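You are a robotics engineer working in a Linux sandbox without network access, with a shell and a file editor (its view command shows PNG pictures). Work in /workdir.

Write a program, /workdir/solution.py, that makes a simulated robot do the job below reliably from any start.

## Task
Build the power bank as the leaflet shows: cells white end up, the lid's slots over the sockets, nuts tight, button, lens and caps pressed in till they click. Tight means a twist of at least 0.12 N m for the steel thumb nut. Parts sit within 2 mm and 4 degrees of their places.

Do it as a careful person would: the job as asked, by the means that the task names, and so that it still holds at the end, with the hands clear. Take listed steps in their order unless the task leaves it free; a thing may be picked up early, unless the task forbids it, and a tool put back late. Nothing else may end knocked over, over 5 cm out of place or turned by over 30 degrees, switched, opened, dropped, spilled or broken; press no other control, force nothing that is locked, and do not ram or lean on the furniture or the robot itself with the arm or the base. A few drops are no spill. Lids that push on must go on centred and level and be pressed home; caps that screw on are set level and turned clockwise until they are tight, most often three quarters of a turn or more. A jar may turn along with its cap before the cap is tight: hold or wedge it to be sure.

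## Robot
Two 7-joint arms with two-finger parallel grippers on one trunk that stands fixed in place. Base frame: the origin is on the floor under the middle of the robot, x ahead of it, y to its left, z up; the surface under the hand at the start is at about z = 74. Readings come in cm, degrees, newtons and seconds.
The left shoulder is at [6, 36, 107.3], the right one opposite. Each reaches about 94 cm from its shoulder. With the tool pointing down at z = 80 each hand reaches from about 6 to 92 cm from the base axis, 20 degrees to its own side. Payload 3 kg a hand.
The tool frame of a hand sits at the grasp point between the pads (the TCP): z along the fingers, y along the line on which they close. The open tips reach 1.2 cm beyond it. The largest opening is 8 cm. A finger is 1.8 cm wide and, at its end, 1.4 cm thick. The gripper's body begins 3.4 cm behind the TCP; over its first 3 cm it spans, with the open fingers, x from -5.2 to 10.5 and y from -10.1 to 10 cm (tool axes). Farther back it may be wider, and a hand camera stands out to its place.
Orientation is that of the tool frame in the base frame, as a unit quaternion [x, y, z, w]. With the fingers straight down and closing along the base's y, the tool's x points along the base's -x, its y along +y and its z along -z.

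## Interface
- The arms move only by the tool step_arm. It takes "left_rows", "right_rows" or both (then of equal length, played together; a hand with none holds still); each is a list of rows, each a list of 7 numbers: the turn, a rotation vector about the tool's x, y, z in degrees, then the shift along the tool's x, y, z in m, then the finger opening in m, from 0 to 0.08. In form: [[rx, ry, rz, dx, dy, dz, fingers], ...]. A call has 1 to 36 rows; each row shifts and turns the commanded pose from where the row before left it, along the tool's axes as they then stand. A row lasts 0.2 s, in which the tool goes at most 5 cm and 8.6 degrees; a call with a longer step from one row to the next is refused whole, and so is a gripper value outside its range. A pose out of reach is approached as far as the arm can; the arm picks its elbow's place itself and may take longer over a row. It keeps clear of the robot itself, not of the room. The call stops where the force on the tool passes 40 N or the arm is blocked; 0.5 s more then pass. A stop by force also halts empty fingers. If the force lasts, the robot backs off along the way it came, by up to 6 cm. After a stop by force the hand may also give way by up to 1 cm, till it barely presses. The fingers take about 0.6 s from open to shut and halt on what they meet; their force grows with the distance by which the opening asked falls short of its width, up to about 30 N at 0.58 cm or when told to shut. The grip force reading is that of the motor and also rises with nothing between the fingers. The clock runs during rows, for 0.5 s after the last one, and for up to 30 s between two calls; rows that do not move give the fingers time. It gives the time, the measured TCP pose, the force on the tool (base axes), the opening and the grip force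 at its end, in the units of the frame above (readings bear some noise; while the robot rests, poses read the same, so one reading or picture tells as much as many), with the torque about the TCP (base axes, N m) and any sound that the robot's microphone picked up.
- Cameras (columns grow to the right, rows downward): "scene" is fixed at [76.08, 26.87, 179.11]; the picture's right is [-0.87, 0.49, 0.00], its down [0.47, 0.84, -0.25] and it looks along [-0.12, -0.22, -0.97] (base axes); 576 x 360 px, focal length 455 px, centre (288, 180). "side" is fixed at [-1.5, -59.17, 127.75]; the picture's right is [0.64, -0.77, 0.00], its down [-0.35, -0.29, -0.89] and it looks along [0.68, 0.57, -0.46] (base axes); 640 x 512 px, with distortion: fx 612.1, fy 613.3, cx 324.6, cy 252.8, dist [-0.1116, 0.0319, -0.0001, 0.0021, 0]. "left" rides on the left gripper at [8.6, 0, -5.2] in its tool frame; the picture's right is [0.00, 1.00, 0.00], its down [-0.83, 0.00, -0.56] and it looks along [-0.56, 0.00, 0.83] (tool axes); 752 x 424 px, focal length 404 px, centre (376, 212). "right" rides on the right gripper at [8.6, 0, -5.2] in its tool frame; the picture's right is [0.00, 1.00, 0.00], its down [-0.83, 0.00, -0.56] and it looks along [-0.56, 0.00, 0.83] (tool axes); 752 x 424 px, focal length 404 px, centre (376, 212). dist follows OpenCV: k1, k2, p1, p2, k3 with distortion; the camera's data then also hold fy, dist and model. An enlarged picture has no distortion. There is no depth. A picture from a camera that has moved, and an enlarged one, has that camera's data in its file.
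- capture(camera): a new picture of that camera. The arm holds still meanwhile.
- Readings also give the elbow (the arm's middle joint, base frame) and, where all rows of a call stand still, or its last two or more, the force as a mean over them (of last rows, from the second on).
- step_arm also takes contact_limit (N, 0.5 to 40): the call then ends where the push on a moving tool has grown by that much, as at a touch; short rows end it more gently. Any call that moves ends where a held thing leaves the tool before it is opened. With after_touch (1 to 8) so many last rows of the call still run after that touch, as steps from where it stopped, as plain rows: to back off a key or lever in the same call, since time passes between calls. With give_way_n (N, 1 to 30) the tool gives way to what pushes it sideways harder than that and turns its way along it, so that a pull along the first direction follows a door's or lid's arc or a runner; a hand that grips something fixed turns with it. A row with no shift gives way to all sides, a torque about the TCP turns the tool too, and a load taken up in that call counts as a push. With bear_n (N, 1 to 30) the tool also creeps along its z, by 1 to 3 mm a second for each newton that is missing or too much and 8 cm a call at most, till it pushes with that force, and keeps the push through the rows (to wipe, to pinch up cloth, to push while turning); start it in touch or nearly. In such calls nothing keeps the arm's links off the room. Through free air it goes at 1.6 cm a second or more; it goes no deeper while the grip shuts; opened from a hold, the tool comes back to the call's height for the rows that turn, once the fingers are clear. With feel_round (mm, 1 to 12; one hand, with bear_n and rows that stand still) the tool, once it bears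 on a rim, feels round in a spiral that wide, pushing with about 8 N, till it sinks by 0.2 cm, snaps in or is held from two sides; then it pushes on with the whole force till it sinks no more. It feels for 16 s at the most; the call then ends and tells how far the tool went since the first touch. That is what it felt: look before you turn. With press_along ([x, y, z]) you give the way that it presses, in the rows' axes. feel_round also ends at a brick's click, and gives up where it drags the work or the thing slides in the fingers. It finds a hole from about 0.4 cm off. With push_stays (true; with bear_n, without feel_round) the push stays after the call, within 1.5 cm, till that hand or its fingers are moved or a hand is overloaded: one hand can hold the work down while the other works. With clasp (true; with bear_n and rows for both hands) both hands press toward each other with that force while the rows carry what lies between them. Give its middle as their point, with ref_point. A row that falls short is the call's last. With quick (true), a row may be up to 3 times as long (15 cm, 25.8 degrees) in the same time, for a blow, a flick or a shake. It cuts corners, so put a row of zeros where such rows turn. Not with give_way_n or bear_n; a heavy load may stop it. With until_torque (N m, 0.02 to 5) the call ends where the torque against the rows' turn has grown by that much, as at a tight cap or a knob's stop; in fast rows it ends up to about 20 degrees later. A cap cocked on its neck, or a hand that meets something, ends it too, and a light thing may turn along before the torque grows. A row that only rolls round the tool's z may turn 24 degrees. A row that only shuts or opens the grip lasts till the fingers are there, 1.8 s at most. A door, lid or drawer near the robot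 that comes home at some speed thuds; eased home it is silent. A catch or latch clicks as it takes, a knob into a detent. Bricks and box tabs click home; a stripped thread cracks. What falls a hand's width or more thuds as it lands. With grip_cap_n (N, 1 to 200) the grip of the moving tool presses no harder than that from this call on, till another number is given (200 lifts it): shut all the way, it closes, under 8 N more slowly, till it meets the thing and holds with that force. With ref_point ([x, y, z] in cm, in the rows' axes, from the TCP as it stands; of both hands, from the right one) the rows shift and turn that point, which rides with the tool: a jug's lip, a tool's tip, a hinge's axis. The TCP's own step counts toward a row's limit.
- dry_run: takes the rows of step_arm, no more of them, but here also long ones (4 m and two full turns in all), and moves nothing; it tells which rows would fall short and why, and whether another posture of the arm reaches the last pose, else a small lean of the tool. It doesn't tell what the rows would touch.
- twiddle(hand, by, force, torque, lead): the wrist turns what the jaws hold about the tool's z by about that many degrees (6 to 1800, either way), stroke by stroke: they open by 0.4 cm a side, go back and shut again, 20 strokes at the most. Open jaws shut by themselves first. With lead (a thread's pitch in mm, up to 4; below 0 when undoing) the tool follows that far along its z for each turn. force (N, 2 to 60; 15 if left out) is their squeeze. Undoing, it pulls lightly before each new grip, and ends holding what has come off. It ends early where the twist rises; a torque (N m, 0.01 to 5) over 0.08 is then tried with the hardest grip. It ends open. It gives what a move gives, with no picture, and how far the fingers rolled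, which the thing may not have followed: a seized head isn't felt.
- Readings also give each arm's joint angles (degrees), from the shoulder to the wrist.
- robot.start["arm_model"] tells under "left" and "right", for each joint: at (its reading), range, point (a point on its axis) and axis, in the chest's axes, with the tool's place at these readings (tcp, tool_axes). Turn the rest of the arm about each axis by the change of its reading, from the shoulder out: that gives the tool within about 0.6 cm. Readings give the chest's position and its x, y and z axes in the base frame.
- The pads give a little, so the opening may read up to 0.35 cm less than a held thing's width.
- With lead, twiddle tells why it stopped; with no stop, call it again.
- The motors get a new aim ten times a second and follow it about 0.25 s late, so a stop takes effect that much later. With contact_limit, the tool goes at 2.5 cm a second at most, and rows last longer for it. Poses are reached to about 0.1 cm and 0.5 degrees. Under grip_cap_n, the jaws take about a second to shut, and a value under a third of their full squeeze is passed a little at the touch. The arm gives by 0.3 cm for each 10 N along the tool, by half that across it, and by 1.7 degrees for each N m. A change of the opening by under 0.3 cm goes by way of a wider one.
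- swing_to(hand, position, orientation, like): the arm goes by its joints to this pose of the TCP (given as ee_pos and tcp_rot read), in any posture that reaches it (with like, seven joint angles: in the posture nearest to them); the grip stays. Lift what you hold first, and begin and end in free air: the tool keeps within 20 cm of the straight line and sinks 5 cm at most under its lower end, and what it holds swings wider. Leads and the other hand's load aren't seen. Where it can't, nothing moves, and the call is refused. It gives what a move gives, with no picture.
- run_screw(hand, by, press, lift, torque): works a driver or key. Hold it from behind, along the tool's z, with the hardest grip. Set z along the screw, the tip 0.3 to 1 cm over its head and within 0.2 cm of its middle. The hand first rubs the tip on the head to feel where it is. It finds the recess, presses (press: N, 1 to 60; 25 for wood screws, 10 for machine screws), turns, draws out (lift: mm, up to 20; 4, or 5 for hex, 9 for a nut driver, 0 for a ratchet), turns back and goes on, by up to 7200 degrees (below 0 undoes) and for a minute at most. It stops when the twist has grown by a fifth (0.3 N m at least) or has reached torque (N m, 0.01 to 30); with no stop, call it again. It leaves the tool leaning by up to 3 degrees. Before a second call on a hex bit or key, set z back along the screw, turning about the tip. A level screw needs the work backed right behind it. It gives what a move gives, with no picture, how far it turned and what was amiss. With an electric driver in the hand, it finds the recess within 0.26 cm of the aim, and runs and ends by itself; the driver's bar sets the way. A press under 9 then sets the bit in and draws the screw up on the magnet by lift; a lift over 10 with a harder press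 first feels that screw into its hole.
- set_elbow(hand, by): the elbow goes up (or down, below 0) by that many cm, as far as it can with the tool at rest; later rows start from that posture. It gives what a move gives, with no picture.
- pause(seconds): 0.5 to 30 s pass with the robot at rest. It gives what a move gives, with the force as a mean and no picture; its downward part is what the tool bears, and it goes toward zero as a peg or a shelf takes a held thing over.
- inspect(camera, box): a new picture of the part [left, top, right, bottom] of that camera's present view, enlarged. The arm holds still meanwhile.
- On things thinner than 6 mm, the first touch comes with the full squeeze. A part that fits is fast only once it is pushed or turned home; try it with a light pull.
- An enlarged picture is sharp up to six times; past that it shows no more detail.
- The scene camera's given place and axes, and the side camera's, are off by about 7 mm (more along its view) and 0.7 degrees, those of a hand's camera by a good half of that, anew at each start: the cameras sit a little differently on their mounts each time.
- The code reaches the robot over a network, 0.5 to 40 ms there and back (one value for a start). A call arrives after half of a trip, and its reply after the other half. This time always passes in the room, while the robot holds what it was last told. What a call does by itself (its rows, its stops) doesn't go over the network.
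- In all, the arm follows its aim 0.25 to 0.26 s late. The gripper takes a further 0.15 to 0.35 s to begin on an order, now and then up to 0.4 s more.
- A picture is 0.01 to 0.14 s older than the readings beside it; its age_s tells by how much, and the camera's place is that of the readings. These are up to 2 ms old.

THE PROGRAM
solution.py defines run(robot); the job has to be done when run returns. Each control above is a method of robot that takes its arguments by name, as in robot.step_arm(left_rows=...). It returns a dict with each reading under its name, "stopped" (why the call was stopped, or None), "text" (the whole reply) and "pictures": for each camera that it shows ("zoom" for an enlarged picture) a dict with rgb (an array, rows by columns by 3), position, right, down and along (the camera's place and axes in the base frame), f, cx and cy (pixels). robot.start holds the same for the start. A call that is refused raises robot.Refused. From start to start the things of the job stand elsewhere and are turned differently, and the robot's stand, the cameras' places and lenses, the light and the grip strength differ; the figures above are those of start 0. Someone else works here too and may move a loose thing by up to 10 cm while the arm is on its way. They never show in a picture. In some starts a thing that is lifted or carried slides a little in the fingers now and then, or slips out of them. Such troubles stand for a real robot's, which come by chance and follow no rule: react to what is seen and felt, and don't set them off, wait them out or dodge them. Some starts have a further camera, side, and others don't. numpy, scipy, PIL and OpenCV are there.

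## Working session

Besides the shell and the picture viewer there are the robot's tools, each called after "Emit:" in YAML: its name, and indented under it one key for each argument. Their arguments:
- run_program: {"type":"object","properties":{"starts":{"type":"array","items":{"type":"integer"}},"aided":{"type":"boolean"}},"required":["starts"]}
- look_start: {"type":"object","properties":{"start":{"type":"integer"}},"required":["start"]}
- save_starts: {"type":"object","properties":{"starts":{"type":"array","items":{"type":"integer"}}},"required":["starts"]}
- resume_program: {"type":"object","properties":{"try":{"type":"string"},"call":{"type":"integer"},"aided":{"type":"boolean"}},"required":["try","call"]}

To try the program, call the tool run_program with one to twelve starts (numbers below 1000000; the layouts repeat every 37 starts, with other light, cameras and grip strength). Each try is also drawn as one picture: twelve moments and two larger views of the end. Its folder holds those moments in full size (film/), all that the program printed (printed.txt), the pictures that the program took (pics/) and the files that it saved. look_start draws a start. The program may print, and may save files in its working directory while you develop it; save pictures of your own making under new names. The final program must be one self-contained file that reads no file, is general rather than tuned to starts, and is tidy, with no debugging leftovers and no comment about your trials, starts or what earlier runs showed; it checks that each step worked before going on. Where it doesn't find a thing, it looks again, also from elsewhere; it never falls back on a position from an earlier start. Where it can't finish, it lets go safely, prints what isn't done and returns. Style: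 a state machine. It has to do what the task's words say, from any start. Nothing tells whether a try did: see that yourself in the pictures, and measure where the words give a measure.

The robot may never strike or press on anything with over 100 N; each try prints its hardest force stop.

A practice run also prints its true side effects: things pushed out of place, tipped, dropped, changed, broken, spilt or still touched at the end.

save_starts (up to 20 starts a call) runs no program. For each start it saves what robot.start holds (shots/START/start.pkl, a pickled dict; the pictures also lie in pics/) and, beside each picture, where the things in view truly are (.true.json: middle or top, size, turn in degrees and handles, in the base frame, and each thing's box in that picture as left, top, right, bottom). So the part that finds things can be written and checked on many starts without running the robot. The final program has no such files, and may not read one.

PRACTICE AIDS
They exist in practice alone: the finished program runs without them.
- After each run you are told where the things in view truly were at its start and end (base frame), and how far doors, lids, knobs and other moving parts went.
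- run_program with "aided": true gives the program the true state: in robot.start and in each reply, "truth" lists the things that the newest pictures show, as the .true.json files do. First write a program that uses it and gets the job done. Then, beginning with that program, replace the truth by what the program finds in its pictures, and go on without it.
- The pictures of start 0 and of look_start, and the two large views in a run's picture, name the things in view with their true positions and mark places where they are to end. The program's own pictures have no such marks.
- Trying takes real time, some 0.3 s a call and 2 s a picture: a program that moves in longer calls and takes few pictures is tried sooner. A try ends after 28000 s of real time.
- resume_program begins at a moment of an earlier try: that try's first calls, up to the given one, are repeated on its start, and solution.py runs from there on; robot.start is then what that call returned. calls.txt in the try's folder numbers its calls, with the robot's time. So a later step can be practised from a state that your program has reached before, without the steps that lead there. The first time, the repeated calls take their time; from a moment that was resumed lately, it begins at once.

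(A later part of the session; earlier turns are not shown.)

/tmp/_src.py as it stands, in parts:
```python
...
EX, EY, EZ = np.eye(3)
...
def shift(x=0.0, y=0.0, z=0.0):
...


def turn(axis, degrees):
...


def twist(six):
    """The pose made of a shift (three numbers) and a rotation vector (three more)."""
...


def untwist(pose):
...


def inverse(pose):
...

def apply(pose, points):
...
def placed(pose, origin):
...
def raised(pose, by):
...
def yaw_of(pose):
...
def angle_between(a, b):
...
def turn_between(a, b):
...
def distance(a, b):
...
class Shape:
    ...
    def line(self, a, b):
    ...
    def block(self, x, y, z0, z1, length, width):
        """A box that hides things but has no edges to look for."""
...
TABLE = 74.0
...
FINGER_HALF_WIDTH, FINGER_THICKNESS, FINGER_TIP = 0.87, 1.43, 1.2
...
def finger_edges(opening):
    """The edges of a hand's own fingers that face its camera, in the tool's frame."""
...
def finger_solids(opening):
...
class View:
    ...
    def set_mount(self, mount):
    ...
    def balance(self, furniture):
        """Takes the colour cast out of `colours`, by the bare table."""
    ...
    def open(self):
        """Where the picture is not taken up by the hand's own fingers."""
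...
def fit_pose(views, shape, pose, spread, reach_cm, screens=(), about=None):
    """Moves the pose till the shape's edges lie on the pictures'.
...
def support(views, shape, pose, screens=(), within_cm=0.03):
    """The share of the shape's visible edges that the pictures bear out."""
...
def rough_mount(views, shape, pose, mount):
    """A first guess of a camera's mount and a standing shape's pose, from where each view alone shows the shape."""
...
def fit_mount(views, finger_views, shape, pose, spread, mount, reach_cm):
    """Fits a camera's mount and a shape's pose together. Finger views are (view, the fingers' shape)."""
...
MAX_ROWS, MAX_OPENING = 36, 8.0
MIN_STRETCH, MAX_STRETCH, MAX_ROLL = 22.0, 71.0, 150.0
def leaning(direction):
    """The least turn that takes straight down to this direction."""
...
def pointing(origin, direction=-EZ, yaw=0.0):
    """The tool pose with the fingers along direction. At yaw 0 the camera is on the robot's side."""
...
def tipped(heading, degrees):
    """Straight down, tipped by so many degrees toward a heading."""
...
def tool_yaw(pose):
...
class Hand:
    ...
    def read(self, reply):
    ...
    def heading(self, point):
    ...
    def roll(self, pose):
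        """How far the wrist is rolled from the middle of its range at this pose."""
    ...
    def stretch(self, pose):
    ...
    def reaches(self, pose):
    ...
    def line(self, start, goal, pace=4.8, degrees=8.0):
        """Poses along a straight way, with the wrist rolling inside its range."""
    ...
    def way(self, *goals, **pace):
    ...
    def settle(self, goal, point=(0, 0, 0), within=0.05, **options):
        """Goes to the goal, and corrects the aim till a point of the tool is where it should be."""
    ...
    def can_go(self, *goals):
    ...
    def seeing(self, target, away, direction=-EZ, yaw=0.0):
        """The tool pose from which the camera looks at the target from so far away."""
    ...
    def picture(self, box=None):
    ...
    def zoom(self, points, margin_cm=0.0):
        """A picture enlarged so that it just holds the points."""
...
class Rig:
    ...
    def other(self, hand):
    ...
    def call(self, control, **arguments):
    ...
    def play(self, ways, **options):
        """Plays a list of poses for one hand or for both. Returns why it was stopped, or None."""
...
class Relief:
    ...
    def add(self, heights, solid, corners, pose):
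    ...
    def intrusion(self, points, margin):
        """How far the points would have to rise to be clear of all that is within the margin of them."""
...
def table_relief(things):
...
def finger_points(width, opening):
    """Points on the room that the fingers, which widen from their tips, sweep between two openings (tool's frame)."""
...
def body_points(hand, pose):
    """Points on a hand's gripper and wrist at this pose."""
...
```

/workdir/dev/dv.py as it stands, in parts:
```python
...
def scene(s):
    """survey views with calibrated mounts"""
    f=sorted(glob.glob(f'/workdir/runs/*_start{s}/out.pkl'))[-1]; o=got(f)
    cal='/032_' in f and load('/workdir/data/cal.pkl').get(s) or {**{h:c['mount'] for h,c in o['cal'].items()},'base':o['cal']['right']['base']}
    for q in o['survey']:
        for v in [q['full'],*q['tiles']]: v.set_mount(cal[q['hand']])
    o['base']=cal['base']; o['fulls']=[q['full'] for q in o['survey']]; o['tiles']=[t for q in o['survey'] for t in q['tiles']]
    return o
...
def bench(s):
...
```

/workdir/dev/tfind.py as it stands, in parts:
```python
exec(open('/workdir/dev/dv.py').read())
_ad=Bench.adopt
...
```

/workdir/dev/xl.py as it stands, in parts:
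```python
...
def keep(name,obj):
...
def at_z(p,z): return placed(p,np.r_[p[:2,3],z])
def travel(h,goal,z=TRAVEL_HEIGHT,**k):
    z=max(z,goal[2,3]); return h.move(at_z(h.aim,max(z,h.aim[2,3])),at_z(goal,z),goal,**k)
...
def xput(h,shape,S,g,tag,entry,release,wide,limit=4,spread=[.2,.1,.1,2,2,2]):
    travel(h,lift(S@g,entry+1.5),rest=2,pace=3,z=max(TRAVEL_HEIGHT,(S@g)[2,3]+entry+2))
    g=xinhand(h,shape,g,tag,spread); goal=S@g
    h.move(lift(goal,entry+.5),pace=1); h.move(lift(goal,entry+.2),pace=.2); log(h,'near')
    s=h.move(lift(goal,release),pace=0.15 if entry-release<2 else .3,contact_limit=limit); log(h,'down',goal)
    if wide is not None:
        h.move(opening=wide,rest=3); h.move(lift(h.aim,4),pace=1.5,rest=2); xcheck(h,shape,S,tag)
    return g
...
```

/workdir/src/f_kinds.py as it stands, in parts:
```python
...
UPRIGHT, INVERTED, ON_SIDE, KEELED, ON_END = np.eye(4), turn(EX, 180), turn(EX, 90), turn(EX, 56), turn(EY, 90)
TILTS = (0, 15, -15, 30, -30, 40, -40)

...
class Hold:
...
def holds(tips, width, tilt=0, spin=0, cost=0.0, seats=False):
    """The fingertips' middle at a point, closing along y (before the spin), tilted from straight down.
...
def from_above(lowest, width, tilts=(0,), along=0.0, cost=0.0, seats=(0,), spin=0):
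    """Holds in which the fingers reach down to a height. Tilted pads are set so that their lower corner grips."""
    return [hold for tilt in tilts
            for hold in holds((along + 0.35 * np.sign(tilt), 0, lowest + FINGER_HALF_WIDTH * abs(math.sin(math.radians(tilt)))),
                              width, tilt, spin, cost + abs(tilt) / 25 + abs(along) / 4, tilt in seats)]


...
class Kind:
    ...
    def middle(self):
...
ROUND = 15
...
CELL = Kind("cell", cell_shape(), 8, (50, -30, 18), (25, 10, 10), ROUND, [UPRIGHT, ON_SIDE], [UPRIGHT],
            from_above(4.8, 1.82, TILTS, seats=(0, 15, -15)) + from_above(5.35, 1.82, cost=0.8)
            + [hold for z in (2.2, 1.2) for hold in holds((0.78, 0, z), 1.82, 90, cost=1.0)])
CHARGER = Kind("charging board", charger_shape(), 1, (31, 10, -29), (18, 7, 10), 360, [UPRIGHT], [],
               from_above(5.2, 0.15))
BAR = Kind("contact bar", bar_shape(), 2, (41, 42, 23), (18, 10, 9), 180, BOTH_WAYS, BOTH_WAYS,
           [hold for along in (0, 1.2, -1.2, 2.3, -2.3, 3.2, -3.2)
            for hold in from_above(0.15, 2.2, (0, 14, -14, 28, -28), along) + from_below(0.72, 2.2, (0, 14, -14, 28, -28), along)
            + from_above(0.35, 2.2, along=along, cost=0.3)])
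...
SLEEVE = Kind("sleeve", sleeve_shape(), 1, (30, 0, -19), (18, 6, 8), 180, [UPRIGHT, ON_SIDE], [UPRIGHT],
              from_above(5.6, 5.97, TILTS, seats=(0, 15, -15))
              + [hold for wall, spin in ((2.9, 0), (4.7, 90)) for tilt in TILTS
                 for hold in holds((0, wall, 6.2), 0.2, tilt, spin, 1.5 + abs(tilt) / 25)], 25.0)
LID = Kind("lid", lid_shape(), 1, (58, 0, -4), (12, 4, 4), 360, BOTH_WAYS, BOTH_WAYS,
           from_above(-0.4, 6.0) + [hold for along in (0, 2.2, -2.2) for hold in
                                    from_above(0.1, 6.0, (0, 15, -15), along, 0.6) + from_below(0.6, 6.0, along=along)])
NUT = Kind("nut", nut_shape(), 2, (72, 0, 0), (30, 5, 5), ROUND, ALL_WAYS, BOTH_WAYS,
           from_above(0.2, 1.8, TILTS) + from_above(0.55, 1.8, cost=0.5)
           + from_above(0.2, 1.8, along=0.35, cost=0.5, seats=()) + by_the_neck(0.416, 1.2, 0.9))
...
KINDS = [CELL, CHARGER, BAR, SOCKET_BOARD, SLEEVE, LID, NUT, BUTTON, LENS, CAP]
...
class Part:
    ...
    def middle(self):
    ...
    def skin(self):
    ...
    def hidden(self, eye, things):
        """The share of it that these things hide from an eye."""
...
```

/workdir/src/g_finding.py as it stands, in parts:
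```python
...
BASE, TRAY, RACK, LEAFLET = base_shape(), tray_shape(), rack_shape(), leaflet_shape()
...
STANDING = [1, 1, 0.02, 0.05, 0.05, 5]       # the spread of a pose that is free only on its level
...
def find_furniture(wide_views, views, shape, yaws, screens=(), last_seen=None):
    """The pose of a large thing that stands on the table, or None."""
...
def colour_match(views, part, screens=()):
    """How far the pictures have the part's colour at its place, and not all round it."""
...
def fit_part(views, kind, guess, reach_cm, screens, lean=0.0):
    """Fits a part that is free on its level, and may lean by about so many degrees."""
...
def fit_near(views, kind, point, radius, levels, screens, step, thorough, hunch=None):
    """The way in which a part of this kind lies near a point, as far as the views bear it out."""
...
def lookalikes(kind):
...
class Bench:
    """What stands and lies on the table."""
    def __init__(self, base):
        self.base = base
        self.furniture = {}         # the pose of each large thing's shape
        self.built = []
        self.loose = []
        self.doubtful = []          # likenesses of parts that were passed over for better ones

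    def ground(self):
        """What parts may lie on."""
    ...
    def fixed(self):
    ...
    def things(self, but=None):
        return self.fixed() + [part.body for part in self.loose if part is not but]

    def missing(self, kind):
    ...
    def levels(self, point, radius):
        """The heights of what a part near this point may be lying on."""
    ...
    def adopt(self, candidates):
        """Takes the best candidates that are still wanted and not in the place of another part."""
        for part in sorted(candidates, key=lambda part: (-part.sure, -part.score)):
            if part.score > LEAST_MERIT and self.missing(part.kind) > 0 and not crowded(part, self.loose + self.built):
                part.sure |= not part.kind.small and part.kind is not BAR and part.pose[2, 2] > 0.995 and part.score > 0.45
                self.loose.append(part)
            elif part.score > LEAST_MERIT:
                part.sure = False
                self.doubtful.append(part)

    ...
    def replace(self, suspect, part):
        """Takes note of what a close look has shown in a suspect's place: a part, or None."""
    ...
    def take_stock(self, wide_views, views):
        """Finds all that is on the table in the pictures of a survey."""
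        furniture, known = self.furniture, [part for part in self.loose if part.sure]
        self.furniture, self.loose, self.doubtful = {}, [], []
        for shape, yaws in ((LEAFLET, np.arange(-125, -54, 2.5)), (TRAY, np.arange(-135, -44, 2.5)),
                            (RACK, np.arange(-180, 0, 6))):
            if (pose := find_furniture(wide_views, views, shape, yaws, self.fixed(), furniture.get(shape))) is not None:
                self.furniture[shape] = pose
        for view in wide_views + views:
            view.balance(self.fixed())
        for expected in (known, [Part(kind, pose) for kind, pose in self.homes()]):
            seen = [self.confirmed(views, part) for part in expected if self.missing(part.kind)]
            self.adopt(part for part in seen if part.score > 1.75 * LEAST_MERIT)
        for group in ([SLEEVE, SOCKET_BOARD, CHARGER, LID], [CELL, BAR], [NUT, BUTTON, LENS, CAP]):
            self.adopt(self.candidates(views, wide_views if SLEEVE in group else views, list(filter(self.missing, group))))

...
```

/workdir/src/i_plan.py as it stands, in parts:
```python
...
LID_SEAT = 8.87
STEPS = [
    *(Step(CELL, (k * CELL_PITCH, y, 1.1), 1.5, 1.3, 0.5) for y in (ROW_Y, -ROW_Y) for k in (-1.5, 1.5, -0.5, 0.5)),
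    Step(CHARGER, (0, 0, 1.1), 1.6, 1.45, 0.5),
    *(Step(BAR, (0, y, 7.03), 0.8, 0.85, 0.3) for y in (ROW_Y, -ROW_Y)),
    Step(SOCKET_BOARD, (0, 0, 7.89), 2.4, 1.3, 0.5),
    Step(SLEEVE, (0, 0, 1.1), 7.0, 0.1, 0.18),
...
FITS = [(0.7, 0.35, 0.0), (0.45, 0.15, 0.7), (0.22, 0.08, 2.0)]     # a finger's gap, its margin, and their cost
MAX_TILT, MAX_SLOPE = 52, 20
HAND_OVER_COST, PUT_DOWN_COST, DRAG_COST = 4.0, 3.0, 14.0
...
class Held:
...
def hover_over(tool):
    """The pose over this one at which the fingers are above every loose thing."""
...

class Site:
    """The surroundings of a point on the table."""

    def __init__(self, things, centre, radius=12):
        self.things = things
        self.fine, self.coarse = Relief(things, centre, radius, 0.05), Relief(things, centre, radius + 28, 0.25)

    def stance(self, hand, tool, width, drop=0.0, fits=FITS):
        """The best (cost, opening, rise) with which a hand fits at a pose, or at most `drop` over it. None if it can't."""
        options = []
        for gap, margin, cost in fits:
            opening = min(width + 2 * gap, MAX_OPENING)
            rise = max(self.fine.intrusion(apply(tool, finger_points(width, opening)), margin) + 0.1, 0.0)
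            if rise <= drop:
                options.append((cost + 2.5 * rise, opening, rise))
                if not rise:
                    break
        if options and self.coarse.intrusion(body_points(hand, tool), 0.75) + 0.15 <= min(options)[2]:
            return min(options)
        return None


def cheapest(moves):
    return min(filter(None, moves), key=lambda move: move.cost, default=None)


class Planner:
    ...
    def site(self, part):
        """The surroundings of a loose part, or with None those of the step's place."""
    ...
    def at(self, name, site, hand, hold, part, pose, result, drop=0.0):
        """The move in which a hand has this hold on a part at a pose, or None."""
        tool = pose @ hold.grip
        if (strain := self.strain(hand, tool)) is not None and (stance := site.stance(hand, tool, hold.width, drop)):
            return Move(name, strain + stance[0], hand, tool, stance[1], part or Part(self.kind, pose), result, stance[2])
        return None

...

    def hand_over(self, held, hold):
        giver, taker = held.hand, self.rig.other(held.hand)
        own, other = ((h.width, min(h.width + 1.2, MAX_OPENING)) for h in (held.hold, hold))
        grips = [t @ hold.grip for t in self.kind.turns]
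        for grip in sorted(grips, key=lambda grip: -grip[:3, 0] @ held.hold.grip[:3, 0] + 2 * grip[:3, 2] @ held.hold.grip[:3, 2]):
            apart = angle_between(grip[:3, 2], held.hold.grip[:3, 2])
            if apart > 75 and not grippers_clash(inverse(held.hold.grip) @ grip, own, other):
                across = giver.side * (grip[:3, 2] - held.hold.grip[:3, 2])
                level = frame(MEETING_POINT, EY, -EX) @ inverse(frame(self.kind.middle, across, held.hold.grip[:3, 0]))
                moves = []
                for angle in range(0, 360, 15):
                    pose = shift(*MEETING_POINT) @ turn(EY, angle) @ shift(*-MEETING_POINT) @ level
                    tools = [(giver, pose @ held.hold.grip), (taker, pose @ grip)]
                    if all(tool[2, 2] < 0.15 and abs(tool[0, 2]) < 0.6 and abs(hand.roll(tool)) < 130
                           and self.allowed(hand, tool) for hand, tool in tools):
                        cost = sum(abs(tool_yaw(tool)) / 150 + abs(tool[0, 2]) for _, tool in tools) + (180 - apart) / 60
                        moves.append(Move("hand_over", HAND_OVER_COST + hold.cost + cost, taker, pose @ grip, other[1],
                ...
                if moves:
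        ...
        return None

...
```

```bash
cd /workdir; export OMP_NUM_THREADS=1; python3 - <<'E'
p='src/g_finding.py'; s=open(p).read()
s=s.replace("key=lambda part: (-part.sure, -part.score)","key=lambda part: (not part.sure, -part.score)")
open(p,'w').write(s)
p='dev/dv.py'; s=open(p).read()
s=s.replace("f=sorted(glob.glob(f'/workdir/runs/*_start{s}/out.pkl'))[-1]","f=[f for f in sorted(glob.glob(f'/workdir/runs/*_start{s}/out.pkl')) if os.path.getsize(f)>5e6][-1]")
open(p,'w').write(s)
p='src/f_kinds.py'; s=open(p).read()
s=s.replace("TILTS = (0, 15, -15, 30, -30, 40, -40)","SLIGHT_TILTS = (0, 7, -7, 15, -15)\nTILTS = (*SLIGHT_TILTS, 28, -28, 40, -40)")
s=s.replace("from_above(4.8, 1.82, TILTS, seats=(0, 15, -15))","from_above(4.8, 1.82, TILTS, seats=SLIGHT_TILTS)")
s=s.replace("from_above(5.6, 5.97, TILTS, seats=(0, 15, -15))","from_above(5.6, 5.97, TILTS, seats=SLIGHT_TILTS)")
s=s.replace("holds((along + 0.35 * np.sign(tilt), 0,","holds((along + np.clip(tilt / 40, -0.35, 0.35), 0,")
open(p,'w').write(s)
p='src/i_plan.py'; s=open(p).read()
a=s.index("        options = []\n        for gap"); b=s.index("def cheapest")
s=s[:a]+'''        options, least = [], None
        for gap, margin, cost in fits:
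            opening = min(width + 2 * gap, MAX_OPENING)
            rise = self.fine.intrusion(apply(tool, finger_points(width, opening)), margin) + 0.1
            if rise <= drop:
                least = max(self.coarse.intrusion(body_points(hand, tool), 0.75) + 0.15, 0.0) if least is None else least
                if least > drop:
                    return None
                options.append((cost + 2.5 * max(rise, least), opening, max(rise, least)))
                if rise <= least:
                    break
        return min(options, default=None)


'''+s[b:]
s=s.replace('''        tool = pose @ hold.grip
        if (strain''','''        tool = pose @ hold.grip
        if name == "pick" and hand.stretch(tool) > MAX_STRETCH - 1:
            tool = leaned_out(hand, tool)
        if (strain''')
s=s.replace('''class Site:''','''def leaned_out(hand, tool):
    """The pose turned a little about the fingertips so that the arm reaches it more easily."""
    tips = apply(tool, (0, 0, FINGER_TIP))
    angle = min(2.7 * (hand.stretch(tool) - MAX_STRETCH + 1), MAX_LEAN)
    return shift(*tips) @ leaning(tipped(hand.heading(tips), angle)) @ shift(*-tips) @ tool


class Site:''')
s=s.replace("MAX_TILT, MAX_SLOPE = 52, 20","MAX_TILT, MAX_SLOPE, MAX_LEAN = 52, 20, 7")
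open(p,'w').write(s)
E
git status 2>/dev/null | head -1
cat > src/j_looking.py <<'E'
# ----------------------------------------------------------------------------------------------
# Moving about over the table, and looking at it
# ----------------------------------------------------------------------------------------------

SURVEY_STOPS = [(47, 19, -29), (65, 17, -29), (83, 17, -28)]     # x, and y for the left and the right camera
SURVEY_SHIFTS = [(0, 0), (-8, 7), (-4, -9), (-11, 0)]
CALIBRATION_VIEWS = [(175, 80, 27, 5), (90, 56, 27, 0), (0, 56, 28, 11), (0, 35, 32, 0), (-45, 56, 27, 0)]
CLEAR_HEIGHT = TABLE + 12.5


class Setback(Exception):
    """Something didn't go as planned."""


class Workplace:
    def __init__(self, robot):
        self.rig = Rig(robot)
        self.bench = None
        self.held = None
        self.looks = Counter()      # how often each sort of look was taken, so that the next is from elsewhere

    def way_to(self, hand, goal):
        """Poses that lead up, across and down to the goal, high enough for the hand and for what it holds."""
        relief = table_relief(self.bench.things() if self.bench else [])
        own = finger_points(0.0, MAX_OPENING)[::5]
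        if self.held and self.held.hand is hand:
            own = np.vstack([own, apply(inverse(self.held.hold.grip), self.held.kind.shape.skin)])
        start, end = (placed(pose, (*pose[:2, 3], TABLE)) for pose in (hand.aim, goal))
        height = TABLE
        for pose in [start, *hand.line(start, end, pace=3, degrees=15)]:
            points = np.vstack([body_points(hand, pose), apply(pose, own)])
            height = max(height, TABLE + 2 + relief.intrusion(points, 2), TABLE + CLEAR_HEIGHT - points[:, 2].min())
        return [*(placed(pose, (*pose[:2, 3], max(height, pose[2, 3]))) for pose in (hand.aim, goal)), goal]

    def travel(self, hand, goal, **options):
        loaded = self.held and self.held.hand is hand
        if stopped := hand.move(*self.way_to(hand, goal), rest=2, pace=3 if loaded else 4.8, **options):
            raise Setback(f"the {hand.name} hand was stopped on its way: {stopped}")

    def park(self, hand):
        home = pointing((42, 40 * hand.side, 108))
        if distance(hand.aim[:3, 3], home[:3, 3]) > 1:
            self.travel(hand, home)

    def photograph_table(self):
        """Pictures of the whole table from above, as (hand, wide view, its four quarters enlarged)."""
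        dx, dy = SURVEY_SHIFTS[self.looks["survey"] % len(SURVEY_SHIFTS)]
        self.looks["survey"] += 1
        pictures = []
        for x, *ys in SURVEY_STOPS:
            ways = {}
            for hand, y in zip(self.rig.hands, ys):
                hand.opening = MAX_OPENING
                goal = hand.seeing((x + dx, y + dy, TABLE), 46, tipped(0, 34.3), 180)
                ways[hand] = hand.way(raised(hand.aim, max(0, 110 - hand.aim[2, 3])), goal) + [goal] * 2
            self.rig.play(ways)
            for hand in self.rig.hands:
                size = hand.picture_size
                corners = [size * (a, b) for a in (0, 0.44) for b in (0, 0.44)]
                pictures.append((hand, hand.picture(), [hand.picture(np.r_[c, c + 0.56 * size]) for c in corners]))
        return pictures

    def calibrate_camera(self, hand, base):
        """Finds a camera's true mount from views of the base. Returns the base's pose, or None if they don't agree."""
        self.park(self.rig.other(hand))
        views, swing = [], 20 * (self.looks[hand] % 3)
        self.looks[hand] += 1
        for azimuth, elevation, away, aside in CALIBRATION_VIEWS:
            yaw = -hand.side * (azimuth - swing * np.sign(azimuth))
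            direction = tipped(yaw if elevation < 56 else yaw + 180, abs(56 - elevation))
            hand.move(hand.seeing(apply(base, (0, 0, 3)) + aside * hand.side * EY, away, direction, yaw), rest=2, opening=4)
            views.append(hand.zoom(apply(base, BASE.skin), 1.0))
        fingers = [(hand.picture(np.tile(hand.picture_size, 2) * (0.266, 0.533, 0.734, 1)), finger_edges(hand.width))]
        base, mount = rough_mount(views, BASE, base, hand.mount)
        base, mount = fit_mount(views, fingers, BASE, base, STANDING, mount, 0.2)
        if support(views, BASE, base) < 0.5:
            return None
        hand.mount = mount
        return base

    def viewpoints(self, part):
        """A free hand and two poses from which its camera sees a part well, from different sides."""
        things = self.bench.things(but=part)
        relief, options = table_relief(things), []
        offset = 11 * self.looks["close"] % 30
        self.looks["close"] += 1
        for hand, lean, yaw in itertools.product(self.rig.hands, (0, 15, 30), range(offset, 360, 30)):
            pose = hand.seeing(part.middle, 24 + 0.2 * lean, tipped(hand.heading(part.middle), lean), yaw)
            pose[2, 3] = max(pose[2, 3], CLEAR_HEIGHT + 1.5)
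            if hand.reaches(pose) and relief.intrusion(body_points(hand, pose), 2) < -2:
                eye = (pose @ hand.mount)[:3, 3]
                cost = (part.hidden(eye, things) + 0.004 * abs(angle_between(eye - part.middle, EZ) - 36)
                        + 0.003 * hand.stretch(pose) + 0.0005 * abs(hand.roll(pose)))
                options.append((cost, hand, pose, eye - part.middle))
        if not options:
            return None, []
        _, hand, first, sight = min(options, key=lambda option: option[0])
        second = min((option for option in options if option[1] is hand),
                     key=lambda option: option[0] + 0.02 * abs(angle_between(option[3], sight) - 47))[2]
        return hand, [first, second]

    def close_views(self, part):
        hand, poses = self.viewpoints(part)
        views = []
        for pose in poses:
            self.park(self.rig.other(hand))
            self.travel(hand, pose, opening=MAX_OPENING)
            views.append(hand.zoom(part.skin, 1.2))
        return views

    def look_in_hand(self, helper=None):
        """Measures how the held part sits in the fingers, with the hand's camera and perhaps the other hand's."""
        held = self.held
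        hand, part = held.hand, held.part
        if hand.width < 0.4 * held.hold.width:
            raise Setback(f"the {part.kind.name} has left the {hand.name} hand")
        views = [camera.zoom(part.skin, 0.6) for camera in (hand, helper) if camera]
        screens, pads = [(finger_solids(hand.width), hand.pose)], hand.pose @ shift(0, 0, 0.6)
        best = (0.0, part.pose)
        for dx, dz, pitch in SLIDES:
            moved = pads @ shift(dx, 0, dz) @ turn(EY, pitch)
            pose = fit_pose(views, part.kind.shape, moved @ inverse(pads) @ part.pose, [0.15, 0.04, 0.2, 2, 5, 2], 0.25,
                            screens, about=moved)
            best = max(best, (support(views, part.kind.shape, pose, screens), pose), key=lambda pair: pair[0])
            if best[0] > 0.7:
                break
        if best[0] > 0.4:
            grip = inverse(best[1]) @ hand.pose
            coaxial = np.linalg.norm(grip[:2, 3]) < 0.2 and angle_between(grip[:3, 2], -EZ) < 5
            held.hold = Hold(grip, held.hold.width, held.hold.cost, held.hold.seats and (coaxial or part.kind is not NUT))
        return best[0]


SLIDES = [(0, 0, 0), (0, 0.4, 0), (0, 0, 8), (0, 0, -8), (0.4, 0, 0), (-0.4, 0, 0), (0, -0.4, 0), (0, 0, 18), (0, 0, -18),
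          (0, 0.8, 0)]


E
cat > src/k_job.py <<'E'
# ----------------------------------------------------------------------------------------------
# The job, as a state machine: each state is a method that returns the next one
# ----------------------------------------------------------------------------------------------

MAX_SETBACKS, MAX_MOVES = 7, 30         # for one step of the leaflet
TOUCH = 4.0                             # N
TIGHT = 0.2                             # N m
NUDGES = [(0, 0), (0, 0), (0, 0.09), (0, -0.09), (0.09, 0), (-0.09, 0), (0.12, 0.12), (-0.12, -0.12)]


class Job(Workplace):
    def __init__(self, robot):
        super().__init__(robot)
        self.steps = list(STEPS)
        self.pictures = []
        self.move = None            # the one being made
        self.barred = []
        self.tally = Counter()      # of setbacks, moves and tries in the present step
        self.trouble = None
        self.datum = None           # the pose in which the step's place is given: the base's, or as the lid has settled

    @property
    def step(self):
        return self.steps[0]

    @property
    def place(self):
        return self.datum @ shift(*self.step.place)

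    def planner(self):
        return Planner(self.rig, self.bench, self.step, self.place, self.barred)

    def run(self):
        state = self.survey
        while state:
            try:
                state = state()
            except (Setback, self.rig.robot.Refused) as trouble:
                self.trouble = trouble
                self.tally["setbacks"] += 1
                state = self.recover if self.tally["setbacks"] <= MAX_SETBACKS + 3 else self.report

    # Looking

    def survey(self):
        for hand in self.rig.hands if self.bench else []:
            self.park(hand)
        self.pictures = self.photograph_table()
        return self.take_stock if self.bench else self.calibrate

    def calibrate(self):
        views = [wide for _, wide, _ in self.pictures]
        rough = find_furniture(views, views, BASE, range(-180, 0, 10))
        if rough is None:
            raise Setback("the base is not to be seen")
        bases = [self.calibrate_camera(hand, rough) for hand in self.rig.hands]
        if any(base is None for base in bases) or distance(bases[0][:3, 3], bases[1][:3, 3]) > 0.2:
            raise Setback("the cameras don't agree on the base")
        self.datum = bases[0] @ twist(untwist(inverse(bases[0]) @ bases[1]) / 2)
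        self.bench = Bench(self.datum)
        for hand, wide, quarters in self.pictures:
            for view in (wide, *quarters):
                view.set_mount(hand.mount)
        return self.take_stock

    def take_stock(self):
        self.bench.take_stock([wide for _, wide, _ in self.pictures], [v for *_, views in self.pictures for v in views])
        self.pictures = []
        if any(self.bench.missing(kind) for kind in (CELL, SLEEVE, CHARGER)) and self.tally["searches"] < 2:
            self.tally["searches"] += 1
            return self.survey
        return self.choose

    def choose(self):
        if not self.steps:
            return self.finish
        if self.bench.suspect(self.step.kind):
            return self.examine
        if not any(part.kind is self.step.kind for part in self.bench.loose):
            raise Setback(f"no {self.step.kind.name} is to be seen")
        return self.plan

    def examine(self):
        """Has a close look at something that may be the part wanted."""
        suspect = self.bench.suspect(self.step.kind)
        best = None
        if views := self.close_views(suspect):
            size, screens = suspect.kind.size, self.bench.things(but=suspect)
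            for view in views:
                view.balance(self.bench.things())
            fits = [fit_near(views, kind, suspect.middle, 0.7 + 0.1 * size, self.bench.levels(suspect.middle, 0.45 * size + 0.2),
                             screens, 0.05 if kind.small else 0.15, True, suspect.pose) for kind in lookalikes(suspect.kind)]
            best = max(fits, key=lambda part: part.score)
            best.sure = best.score > 0.6 - 0.02 * self.tally["setbacks"] and colour_match(views, best, screens) > 0.3
        self.bench.replace(suspect, best if best and best.sure else None)
        return self.choose

    # Planning

    def plan(self):
        self.tally["moves"] += 1
        if self.tally["moves"] > MAX_MOVES:
            self.trouble = Setback(f"the {self.step.kind.name} doesn't get to its place")
            return self.give_up
        route = self.planner().route([self.held] if self.held else [p for p in self.bench.loose if p.kind is self.step.kind])
        if route is None:
            self.trouble = Setback(f"there is no way to get the {self.step.kind.name} to its place")
            if self.held:
                return self.let_go
            raise self.trouble
        move = self.move = route[0]
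        for hand, goals in self.goals_of(move):
            if not hand.can_go(*self.way_to(hand, goals[0]), *goals[1:]):
                self.barred.append((hand, goals[1]))
                return self.plan
        return getattr(self, move.name)

    def goals_of(self, move):
        """The poses that each hand has to reach in a move."""
        if move.name == "hand_over":
            return [(self.held.hand, [move.part.pose @ self.held.hold.grip] * 2),
                    (move.hand, [move.tool @ shift(0, 0, -11), move.tool])]
        return [(move.hand, [hover_over(move.tool), raised(move.tool, move.rise)])]

    # Getting hold of a part

    def hover(self):
        """Goes over the move's part and has a last look at it. Returns the tool pose to go down to."""
        move = self.move
        hand, part = move.hand, move.part
        self.park(self.rig.other(hand))
        self.travel(hand, hover_over(move.tool), opening=max(move.opening, 3.0))
        seen = fit_part([hand.zoom(part.skin, 0.8)], part.kind, part.pose, 0.25, self.bench.things(but=part))
        if seen.score < 0.42:
            self.bench.loose.remove(part)
            raise Setback(f"the {part.kind.name} is not where it was seen")
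        if part.kind.symmetry == ROUND and abs(part.pose[2, 2]) > 0.99:
            seen.pose = placed(part.pose, seen.pose[:3, 3])
        tool, part.pose = seen.pose @ inverse(part.pose) @ move.tool, seen.pose
        hand.opening = move.opening
        hand.settle(hover_over(tool), within=0.12)
        return tool

    def pick(self):
        move = self.move
        hand, part, hold = move.hand, move.part, move.result.hold
        tool = self.hover()
        touched = hand.move(raised(tool, 0.5), pace=0.5, rest=0, contact_limit=TOUCH)
        touched = touched or hand.settle(tool, pace=0.2, within=0.07, contact_limit=TOUCH)
        self.bench.loose.remove(part)
        if touched and hand.pose[2, 3] > tool[2, 3] + 0.25:
            raise Setback(f"the {hand.name} hand met something on its way down to the {part.kind.name}")
        self.take(hand, part, hold)
        if stopped := hand.move(raised(hand.aim, 1.5), pace=0.5, rest=0) or hand.move(hover_over(tool), pace=2, rest=2):
            raise Setback(f"the {part.kind.name} didn't come along: {stopped}")
        self.look_in_hand()
        return self.plan

    def take(self, hand, part, hold):
        """Shuts the fingers on a part and takes note of the hold."""
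        opening = hand.opening
        hand.grip(part.kind.force)
        if not max(hold.width - 0.3, 0.05) < hand.width < hold.width + 0.25:
            hand.move(opening=opening, rest=3)
            raise Setback(f"the {hand.name} hand didn't get hold of the {part.kind.name}")
        grip = inverse(part.pose) @ hand.pose
        meant = min((t @ hold.grip for t in part.kind.turns), key=lambda meant: turn_between(meant, grip))
        off = untwist(inverse(meant) @ grip)
        self.held = Held(hand, part.kind, Hold(meant @ twist(off * [1, 0, 1, 0, 1, 0]), hold.width, hold.cost, hold.seats))

    def hand_over(self):
        move = self.move
        giver, taker, width = self.held.hand, move.hand, self.held.hold.width
        self.park(taker)
        self.travel(giver, move.part.pose @ self.held.hold.grip)
        self.travel(taker, move.tool @ shift(0, 0, -11), opening=max(move.opening, 3.0))
        taker.move(move.tool @ shift(0, 0, -4), pace=2, rest=2)
        self.look_in_hand(taker)
        part = self.held.part
        tool = part.pose @ inverse(move.part.pose) @ move.tool
        if distance(tool[:3, 3], move.tool[:3, 3]) > 1.5 or turn_between(tool, move.tool) > 12:
            taker.move(move.tool @ shift(0, 0, -11))
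            return self.plan
        taker.opening = move.opening
        taker.settle(tool @ shift(0, 0, -2.5), pace=1, within=0.15)
        touched = taker.settle(tool, pace=0.25, contact_limit=TOUCH - 1)
        try:
            if touched and apply(inverse(tool), taker.pose[:3, 3])[2] < -0.25:
                raise Setback(f"the hands met before the {part.kind.name} was between the fingers")
            self.take(taker, part, move.result.hold)
        except Setback:
            taker.move(move.tool @ shift(0, 0, -11), pace=2)
            raise
        giver.move(opening=width + 1.2, rest=3)
        giver.move(giver.aim @ shift(0, 0, -1.5), pace=0.5, rest=0)
        giver.move(giver.aim @ shift(0, 0, -9), rest=0)
        self.park(giver)
        self.look_in_hand()
        return self.plan

    def put_down(self):
        move, held = self.move, self.held
        hand = move.hand
        self.park(self.rig.other(hand))
        self.travel(hand, raised(move.tool, 9))
        self.look_in_hand()
        tool = move.part.pose @ held.hold.grip
        hand.move(raised(tool, 0.6), pace=0.5, rest=0, contact_limit=TOUCH) or hand.move(
            raised(tool, move.rise - 0.25), pace=0.1, contact_limit=TOUCH - 1.5)
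        if hand.pose[2, 3] > tool[2, 3] + 0.6:
            self.bench.spoiled.append(move.part.middle)
            raise Setback(f"the place for putting the {held.kind.name} down is not free")
        self.bench.loose.append(Part(held.kind, shift(*(hand.pose - tool)[:2, 3]) @ move.part.pose, 1.0, sure=True))
        self.release(move.opening)
        return self.choose

    def release(self, opening, rise=4.0):
        hand, self.held = self.held.hand, None
        hand.move(opening=opening, rest=3)
        hand.move(raised(hand.aim, 1.0), pace=0.5, rest=0)
        hand.move(raised(hand.aim, rise - 1.0), pace=1.5, rest=2)

    def drag(self):
        move = self.move
        hand, part = move.hand, move.part
        tool = self.hover()
        hand.move(raised(tool, 1.5), pace=0.5, rest=0, contact_limit=TOUCH) or hand.move(
            raised(tool, -0.8), pace=0.15, contact_limit=TOUCH - 1)
        self.bench.loose.remove(part)
        if hand.pose[2, 3] > tool[2, 3] + 0.6:
            raise Setback(f"the {hand.name} hand met something on its way down to the {part.kind.name}")
        slide = (move.result.middle - part.middle) * [1, 1, 0]
        hand.move(shift(*slide) @ hand.aim, pace=0.4, bear_n=6, press_along=list(map(float, -hand.aim[2, :3])))
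        hand.move(raised(hand.aim, 5), pace=1.5)
        move.result.score = 1.0
        self.bench.loose.append(move.result)
        return self.choose

    # Putting a part in its place

    def seat(self):
        """Carries the part over its place and lowers it in."""
        step, held = self.step, self.held
        hand, target = held.hand, self.move.part
        clear = max(self.planner().site(None).fine.intrusion(target.skin, 0.5), step.entry, self.move.rise) + 0.8
        self.park(self.rig.other(hand))
        above = raised(target.pose @ held.hold.grip, clear)
        if distance(above[:2, 3], hand.aim[:2, 3]) > 1 or turn_between(above, hand.aim) > 10:
            self.travel(hand, raised(above, 0.5))
        else:
            hand.move(raised(hand.aim, max(0.0, above[2, 3] - hand.aim[2, 3])), pace=1, rest=2)
        self.look_in_hand()
        move = self.planner().seat(hand, held.hold, target)
        if move is None:
            return self.plan
        nudge = NUDGES[self.tally["entries"] % len(NUDGES)]
        tool = shift(*self.datum[:3, :2] @ nudge) @ move.tool
        foot = apply(inverse(held.hold.grip), (0, 0, 0))
        near = max(step.entry, move.rise) + 0.25
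        touched = None
        if clear > near + 1:
            hand.settle(raised(tool, clear), foot, within=0.08, pace=1)
        touched = hand.settle(raised(tool, near), foot, pace=0.5, contact_limit=TOUCH)
        if not touched:
            touched = hand.move(raised(tool, move.rise or -0.25), pace=0.15 if near - move.rise < 3 else 0.3, contact_limit=TOUCH)
        height = hand.pose[2, 3] - tool[2, 3]
        if hand.width < 0.4 * held.hold.width:
            raise Setback(f"the {held.kind.name} has left the {hand.name} hand")
        if touched and height > max(move.rise + 0.12, step.stand):
            self.tally["entries"] += 1
            hand.move(raised(hand.aim, clear - height), pace=0.5, rest=2)
            return self.plan
        self.move = move
        if held.kind is NUT:
            return self.tighten
        self.release(move.opening)
        return self.press if held.kind.small else self.check

    def in_place(self, views, target):
        """The part as the views show it about its place, free in height; None if it is not there."""
        screens = self.bench.fixed()
        pose = fit_pose(views, target.kind.shape, target.pose, [0.06, 0.06, 0.25, 1.5, 1.5, 1.5], 0.25, screens,
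                        about=placed(self.datum, target.pose[:3, 3]))
        seen = Part(target.kind, pose, support(views, target.kind.shape, pose, screens, 0.04))
        return seen if seen.score > 0.35 else None

    def tighten(self):
        hand, target = self.move.hand, self.move.part
        self.held = None
        for stroke in range(8):
            reply = self.rig.call("twiddle", hand=hand.name, by=1500 if stroke else 700, force=30, torque=TIGHT, lead=0.8)
            hand.aim, hand.opening = hand.pose, hand.width
            if "rose to the torque" in reply["text"]:
                break
            nut = self.in_place([hand.zoom(target.skin, 1.0)], Part(NUT, raised(target.pose, max(0.0, 0.4 - 0.3 * stroke))))
            if nut is None:
                break
            hand.settle(pointing((*target.pose[:2, 3], nut.pose[2, 3] + 0.4 + FINGER_TIP), -EZ, tool_yaw(hand.aim)),
                        pace=0.2, contact_limit=TOUCH)
        self.tally["fast"] = "rose to the torque" in reply["text"]
        hand.move(raised(hand.aim, 4), pace=1, rest=2)
        return self.check

    def press(self):
        """Presses a plug home with the shut fingertips."""
        hand, target = self.move.hand, self.move.part
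        top = target.skin[:, 2].max()
        yaws = [yaw_of(self.datum) + 90 + half for half in (0, 180)]
        tool = min((pointing((*target.pose[:2, 3], top + FINGER_TIP), -EZ, yaw + 90 * 0) for yaw in np.add(yaws, 90)),
                   key=lambda tool: turn_between(tool, hand.aim) + 1000 * (not hand.reaches(raised(tool, 0))))
        hand.move(raised(tool, 3.5), rest=0)
        hand.grip(20)
        hand.settle(raised(tool, 0.9), pace=1, within=0.1)
        heard = False
        for force in (6, 14):
            hand.move(raised(tool, -0.8), pace=0.08, contact_limit=force)
            heard |= "heard" in self.rig.reply["text"]
            if heard:
                break
        self.tally["fast"] = heard
        hand.move(raised(tool, 4), pace=1.5, rest=2, opening=4.0)
        return self.check

    def check(self):
        """Looks whether the part just put in is in its place."""
        hand, target = self.move.hand, self.move.part

        def rightly_placed(seen):
            off = untwist(inverse(target.pose) @ seen.pose) if seen else None
            return seen and np.abs(off[:3]).max() < 0.17 and np.abs(off[3:5]).max() < 3

        seen = self.in_place([hand.zoom(target.skin, 0.8)], target)
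        if not rightly_placed(seen):
            seen = self.in_place(self.close_views(target), target)
        if not rightly_placed(seen):
            self.trouble = Setback(f"the {target.kind.name} is not in its place")
            return self.give_up
        self.bench.built.append(seen if target.kind is LID else target)
        self.steps.pop(0)
        self.tally.clear()
        self.barred.clear()
        return self.find_lid if target.kind is NUT and self.step.kind is not NUT else self.choose

    def find_lid(self):
        """Measures where the nuts have fixed the lid, whose holes the plugs go by."""
        lid = next(part for part in self.bench.built if part.kind is LID)
        views = self.close_views(lid)
        screens = [part.body for part in self.bench.built if part.kind is NUT]
        pose = fit_pose(views, LID.shape, lid.pose, [0.1, 0.1, 0.1, 0.1, 0.1, 1], 0.15, screens)
        if support(views, LID.shape, pose, screens) < 0.5:
            raise Setback("the lid is not to be made out")
        lid.pose, self.datum = pose, pose @ shift(0, 0, -LID_SEAT)
        return self.choose

    # Setbacks, and the end

    def recover(self):
        if self.held and self.held.hand.width < 0.4 * self.held.hold.width:
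            self.held = None
        for hand in self.rig.hands:
            if hand.aim[2, 3] < CLEAR_HEIGHT + 2:
                hand.move(raised(hand.aim, CLEAR_HEIGHT + 2 - hand.aim[2, 3]), pace=2)
        if self.tally["setbacks"] > MAX_SETBACKS:
            return self.give_up
        return self.plan if self.held else self.survey

    def let_go(self):
        """Sets the held part down as it hangs, on a bare patch of the table."""
        hand = self.held.hand
        spot, _ = self.planner().free_site
        self.park(self.rig.other(hand))
        upright = pointing((*spot, TABLE + 18), -EZ, hand.heading(spot) - 45 * hand.side)
        self.travel(hand, upright)
        hand.move(placed(upright, (*spot, TABLE + FINGER_TIP - 0.2)), pace=0.4, contact_limit=TOUCH - 1)
        self.release(min(hand.width + 1.4, MAX_OPENING), 10)
        raise self.trouble

    def give_up(self):
        self.tally["setbacks"] = max(self.tally["setbacks"], MAX_SETBACKS)
        return self.let_go if self.held else self.finish

    def finish(self):
        for hand in self.rig.hands:
            self.park(hand)
        return self.report

    def report(self):
        if self.steps:
            left = Counter(step.kind.name for step in self.steps)
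            print(f"Stopped because {self.trouble}. Not put in: {', '.join(f'{n} x {name}' for name, n in left.items())}.")
        else:
            print("The power bank is built.")


def run(robot):
    Job(robot).run()
E
python3 - <<'E'
p='/workdir/src/k_job.py'; s=open(p).read()
s=s.replace('''        yaws = [yaw_of(self.datum) + 90 + half for half in (0, 180)]
        tool = min((pointing((*target.pose[:2, 3], top + FINGER_TIP), -EZ, yaw + 90 * 0) for yaw in np.add(yaws, 90)),
                   key=lambda tool: turn_between(tool, hand.aim) + 1000 * (not hand.reaches(raised(tool, 0))))
''','''        tools = [pointing((*target.pose[:2, 3], top + FINGER_TIP), -EZ, yaw_of(self.datum) + yaw) for yaw in (0, 180)]
        tool = min(tools, key=lambda tool: abs(hand.roll(tool)))
        tool = leaned_out(hand, tool) if hand.stretch(tool) > MAX_STRETCH - 1 else tool
''')
s=s.replace("            self.bench.spoiled.append(move.part.middle)\n","            self.bench.strangers.append((Shape().block(0, 0, 0, 8, 8, 8), shift(*move.part.middle[:2], TABLE)))\n")
open(p,'w').write(s)
p='/workdir/src/g_finding.py'; s=open(p).read()
s=s.replace('''        self.doubtful = []          # likenesses of parts that were passed over for better ones
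''','''        self.doubtful = []          # likenesses of parts that were passed over for better ones
        self.strangers = []         # what the hands have met since the last survey, as (shape, pose)
''')
s=s.replace("return self.fixed() + [part.body for part in self.loose if part is not but]","return self.fixed() + self.strangers + [part.body for part in self.loose if part is not but]")
s=s.replace("self.furniture, self.loose, self.doubtful = {}, [], []","self.furniture, self.loose, self.doubtful, self.strangers = {}, [], [], []")
open(p,'w').write(s)
E
sed -i 's/^def travel(h,goal,z=TRAVEL_HEIGHT/def travel(h,goal,z=96/; s/max(TRAVEL_HEIGHT,/max(96,/' dev/xl.py
cat > dev/e25.py <<'E'
def run(robot):
    J=Job(robot); rig=J.rig; out=dict(cal={},truth=robot.start.get('truth'),close=[]); msg=[]
    J.survey(); out['survey']=[dict(hand=h.name,full=w,tiles=t) for h,w,t in J.pictures]
    J.calibrate(); out['cal']={h.name:dict(mount=h.mount,base=J.datum) for h in rig.hands}
    keep('out',out); out=dict(close=[])
    s=J.take_stock()
    while s==J.survey: msg.append('resurvey'); J.survey(); s=J.take_stock()
    cv=J.close_views
    def close(p):
        v=cv(p); out['close'].append(dict(kind=p.kind.name,pose=p.pose,views=v)); return v
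    J.close_views=close
    for k in KINDS:
        J.steps=[s for s in STEPS if s.kind is k]
        while J.bench.suspect(k): J.examine()
        while J.bench.missing(k) and k.small:
            B=J.bench; sure=[p for p in B.loose if p.kind is k]; B.loose=[p for p in B.loose if p not in sure]; B.built+=sure
            if not B.suspect(k): msg.append('MISSING '+k.name); break
            while B.suspect(k): J.examine()
    B=J.bench; B.loose+=B.built
    keep('close',out)
    pickle.dump(dict(base=B.base,furn=[B.furniture.get(k) for k in(LEAFLET,TRAY,RACK)],loose=[(p.kind.name,p.pose,p.score) for p in B.loose]),open('bench.pkl','wb'))
    import resource
    print(*msg,len(out['close']),[k.name for k in KINDS if B.missing(k)],' '.join(f'{p.kind.name[:3]}{p.score:.2f}' for p in B.loose if p.kind.small or p.kind is BAR),resource.getrusage(0).ru_maxrss//1000,'MB',round(time.process_time()),'s')
E
dev/mk dev/e25.py; (python3 dev/tfind.py 191 197 198 199 185 186 187 188 189 190 ) > /tmp/a.txt 2>&1 &
(python3 dev/tfind.py 200 202 205 207 192 193 194 195 196) > /tmp/b.txt 2>&1; wait; cat /tmp/a.txt /tmp/b.txt | grep -v "rej\|close $" | cut -c1-200
```

```text
2216 solution.py
191 t 26 MB 323 maxerr [] missing []
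    min big (0.55, 'sleeve') cap+z:0.98 cap+z:0.89 lens+y~34:0.78 nut+z:0.68 button-z:0.64 nut+z:0.61
    close butt-z:0.99 lens+y~34:0.90 cap+z:0.91 cont+z:0.99 nut+z:1.00 cont+z~8:0.99 cap+z:0.96 nut+z:0.90
197 t 25 MB 389 maxerr [] missing []
    min big (0.73, 'contact bar') cap+z:0.97 cap+z:0.95 button-z:0.83 nut+z:0.76 lens-z:0.72 nut+z:0.69
    close butt-z:0.98 lens-z:0.95 cap+z:0.93 cont+z:0.98 cap+z:0.83 cont+z:0.95 nut+z:0.96 nut+z:0.91
198 t 24 MB 393 maxerr [] missing []
    min big (0.64, 'socket board') cap+z:0.93 cap+y:0.72 lens+y~34:0.71 button-z:0.65 nut+z:0.65 nut+z:0.60
    close cap+z:0.94 nut+z:0.97 butt-z:0.97 cont+z:1.00 lens+y~34:0.79 cont+z:0.99 cap+y:0.70 nut+z:0.98
199 t 29 MB 393 maxerr [('steel thumb nut', [86.4, -21.4, 74.6], 35.7)] missing []
    min big (0.62, 'sleeve') contact bar+z~11:0.92 cap+z:0.93 button-z:0.79 lens-z:0.75 cap+z:0.72 nut+z:0.69 nut+z:0.61
    close cont+z:0.96 butt-z:0.97 nut+z:0.94 lens-z:0.96 cap+z:0.81 cont+z~12:0.77 cap+z:0.84
185 t 20 MB 393 maxerr [] missing []
    min big (0.44, 'sleeve') cap+z:0.97 cap+z:0.90 button-z:0.72 lens-z:0.69 nut+z:0.63 nut+z:0.61
    close
186 t 21 MB 393 maxerr [] missing []
    min big (0.59, 'sleeve') cap+z:0.98 cap+z:0.95 button-z:0.82 nut+z:0.70 lens-z:0.69 nut+z:0.59
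    close
187 t 26 MB 410 maxerr [] missing []
    min big (0.65, 'socket board') cap+z:0.85 cap+z:0.84 button-z:0.71 lens-z:0.70 nut+z:0.69 nut+z:0.64
    close
188 t 24 MB 410 maxerr [] missing []
    min big (0.59, 'cell') cap+z:0.98 cap+z:0.96 button-z:0.76 lens-z:0.69 nut+z:0.69 nut+z:0.65
    close
189 t 19 MB 410 maxerr [] missing []
    min big (0.51, 'sleeve') cap+z:0.97 cap+z:0.79 button+z:0.79 nut+z:0.72 lens-z:0.64 nut+z:0.62
    close
190 t 20 MB 410 maxerr [] missing []
    min big (0.39, 'sleeve') cap+z:0.84 cap+z:0.72 nut+z:0.69 button-z:0.69 lens-z:0.63 nut+z:0.60
    close
200 t 28 MB 324 maxerr [] missing []
    min big (0.61, 'socket board') contact bar+z~15:0.91 cap+z:0.83 cap+z:0.79 button-z:0.69 nut+z:0.63 lens-z:0.63 nut+z:0.58
    close cont+z:0.98 nut+z:0.98 nut+z:0.89 cont+z~15:0.99 lens-z:0.93 butt-z:0.98 cap+z:0.96 cap+z:0.98
202 t 28 MB 390 maxerr [('contact bar', [58.2, -44.5, 75.1], 0.5)] missing []
    min big (0.43, 'cell') contact bar-z:0.51 contact bar+y~16:0.43 cap+z:0.89 cap+z:0.73 button+y~34:0.62 lens-z:0.54 nut+z:0.49 nut+z:0.48
    close butt-z:0.90 cap+z:0.91 lens-z:0.92 cont+z~40:0.94 cont-z:0.67 nut+z:0.97 cap+z:0.81
205 t 31 MB 412 maxerr [('lithium cell', [82.9, 17.3, 77.2], 14.0), ('steel thumb nut', [71.8, -50.1, 74.8], 5.7)] missing ['cell']
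    min big (0.45, 'cell') cap+z:0.95 nut+z:0.76 cap+z:0.71 nut+y:0.68 button-z:0.51 lens-z:0.49
    close nut+y:0.74 cap+z:0.85 cont+z:0.92 butt-z:0.93 cont+z:0.97 cap+z:0.77 lens-z:0.94 nut+y:0.42
207 t 30 MB 415 maxerr [] missing []
    min big (0.6, 'cell') contact bar+z~14:0.90 cap+z:0.93 button-z:0.68 nut+z:0.63 nut+z:0.62 lens-z:0.61 cap-z:0.54
    close cap+z:0.97 lens-z:0.91 cont+z:0.98 butt-z:0.93 nut+z:0.94 cont+z~17:0.96 nut+z:0.89 cap+z:0.47
192 t 20 MB 415 maxerr [('aluminium sleeve', [76.0, 20.5, 77.9], 0.9)] missing []
    min big (0.48, 'sleeve') sleeve+y:0.48 cap+z:0.98 cap+z:0.90 nut+z:0.75 lens-z:0.66 nut+z:0.65 button-z:0.60
    close
193 t 23 MB 415 maxerr [] missing []
    min big (0.57, 'sleeve') cap-z:0.84 cap+z:0.76 button+z:0.72 nut+z:0.64 lens-z:0.62 nut+z:0.54
    close
194 t 20 MB 415 maxerr [('steel thumb nut', [47.8, -17.5, 74.6], 17.6)] missing []
    min big (0.57, 'sleeve') cap+z:0.97 nut+y~34:0.79 cap+z:0.77 lens-z:0.73 nut+z:0.66 button-z:0.66
    close
195 t 17 MB 415 maxerr [] missing []
    min big (0.62, 'socket board') cap+z:0.85 cap+z:0.81 button-z:0.69 nut+z:0.63 lens-z:0.63 nut+z:0.62
    close
196 t 19 MB 415 maxerr [('lithium cell', [77.5, 16.8, 77.2], 6.8), ('steel thumb nut', [58.6, -27.9, 76.0], 20.8)] missing ['cell']
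    min big (0.51, 'socket board') cap+z:0.96 cap+z:0.88 nut+z:0.76 button-z:0.72 nut+z:0.52 lens-z:0.49
    close
```

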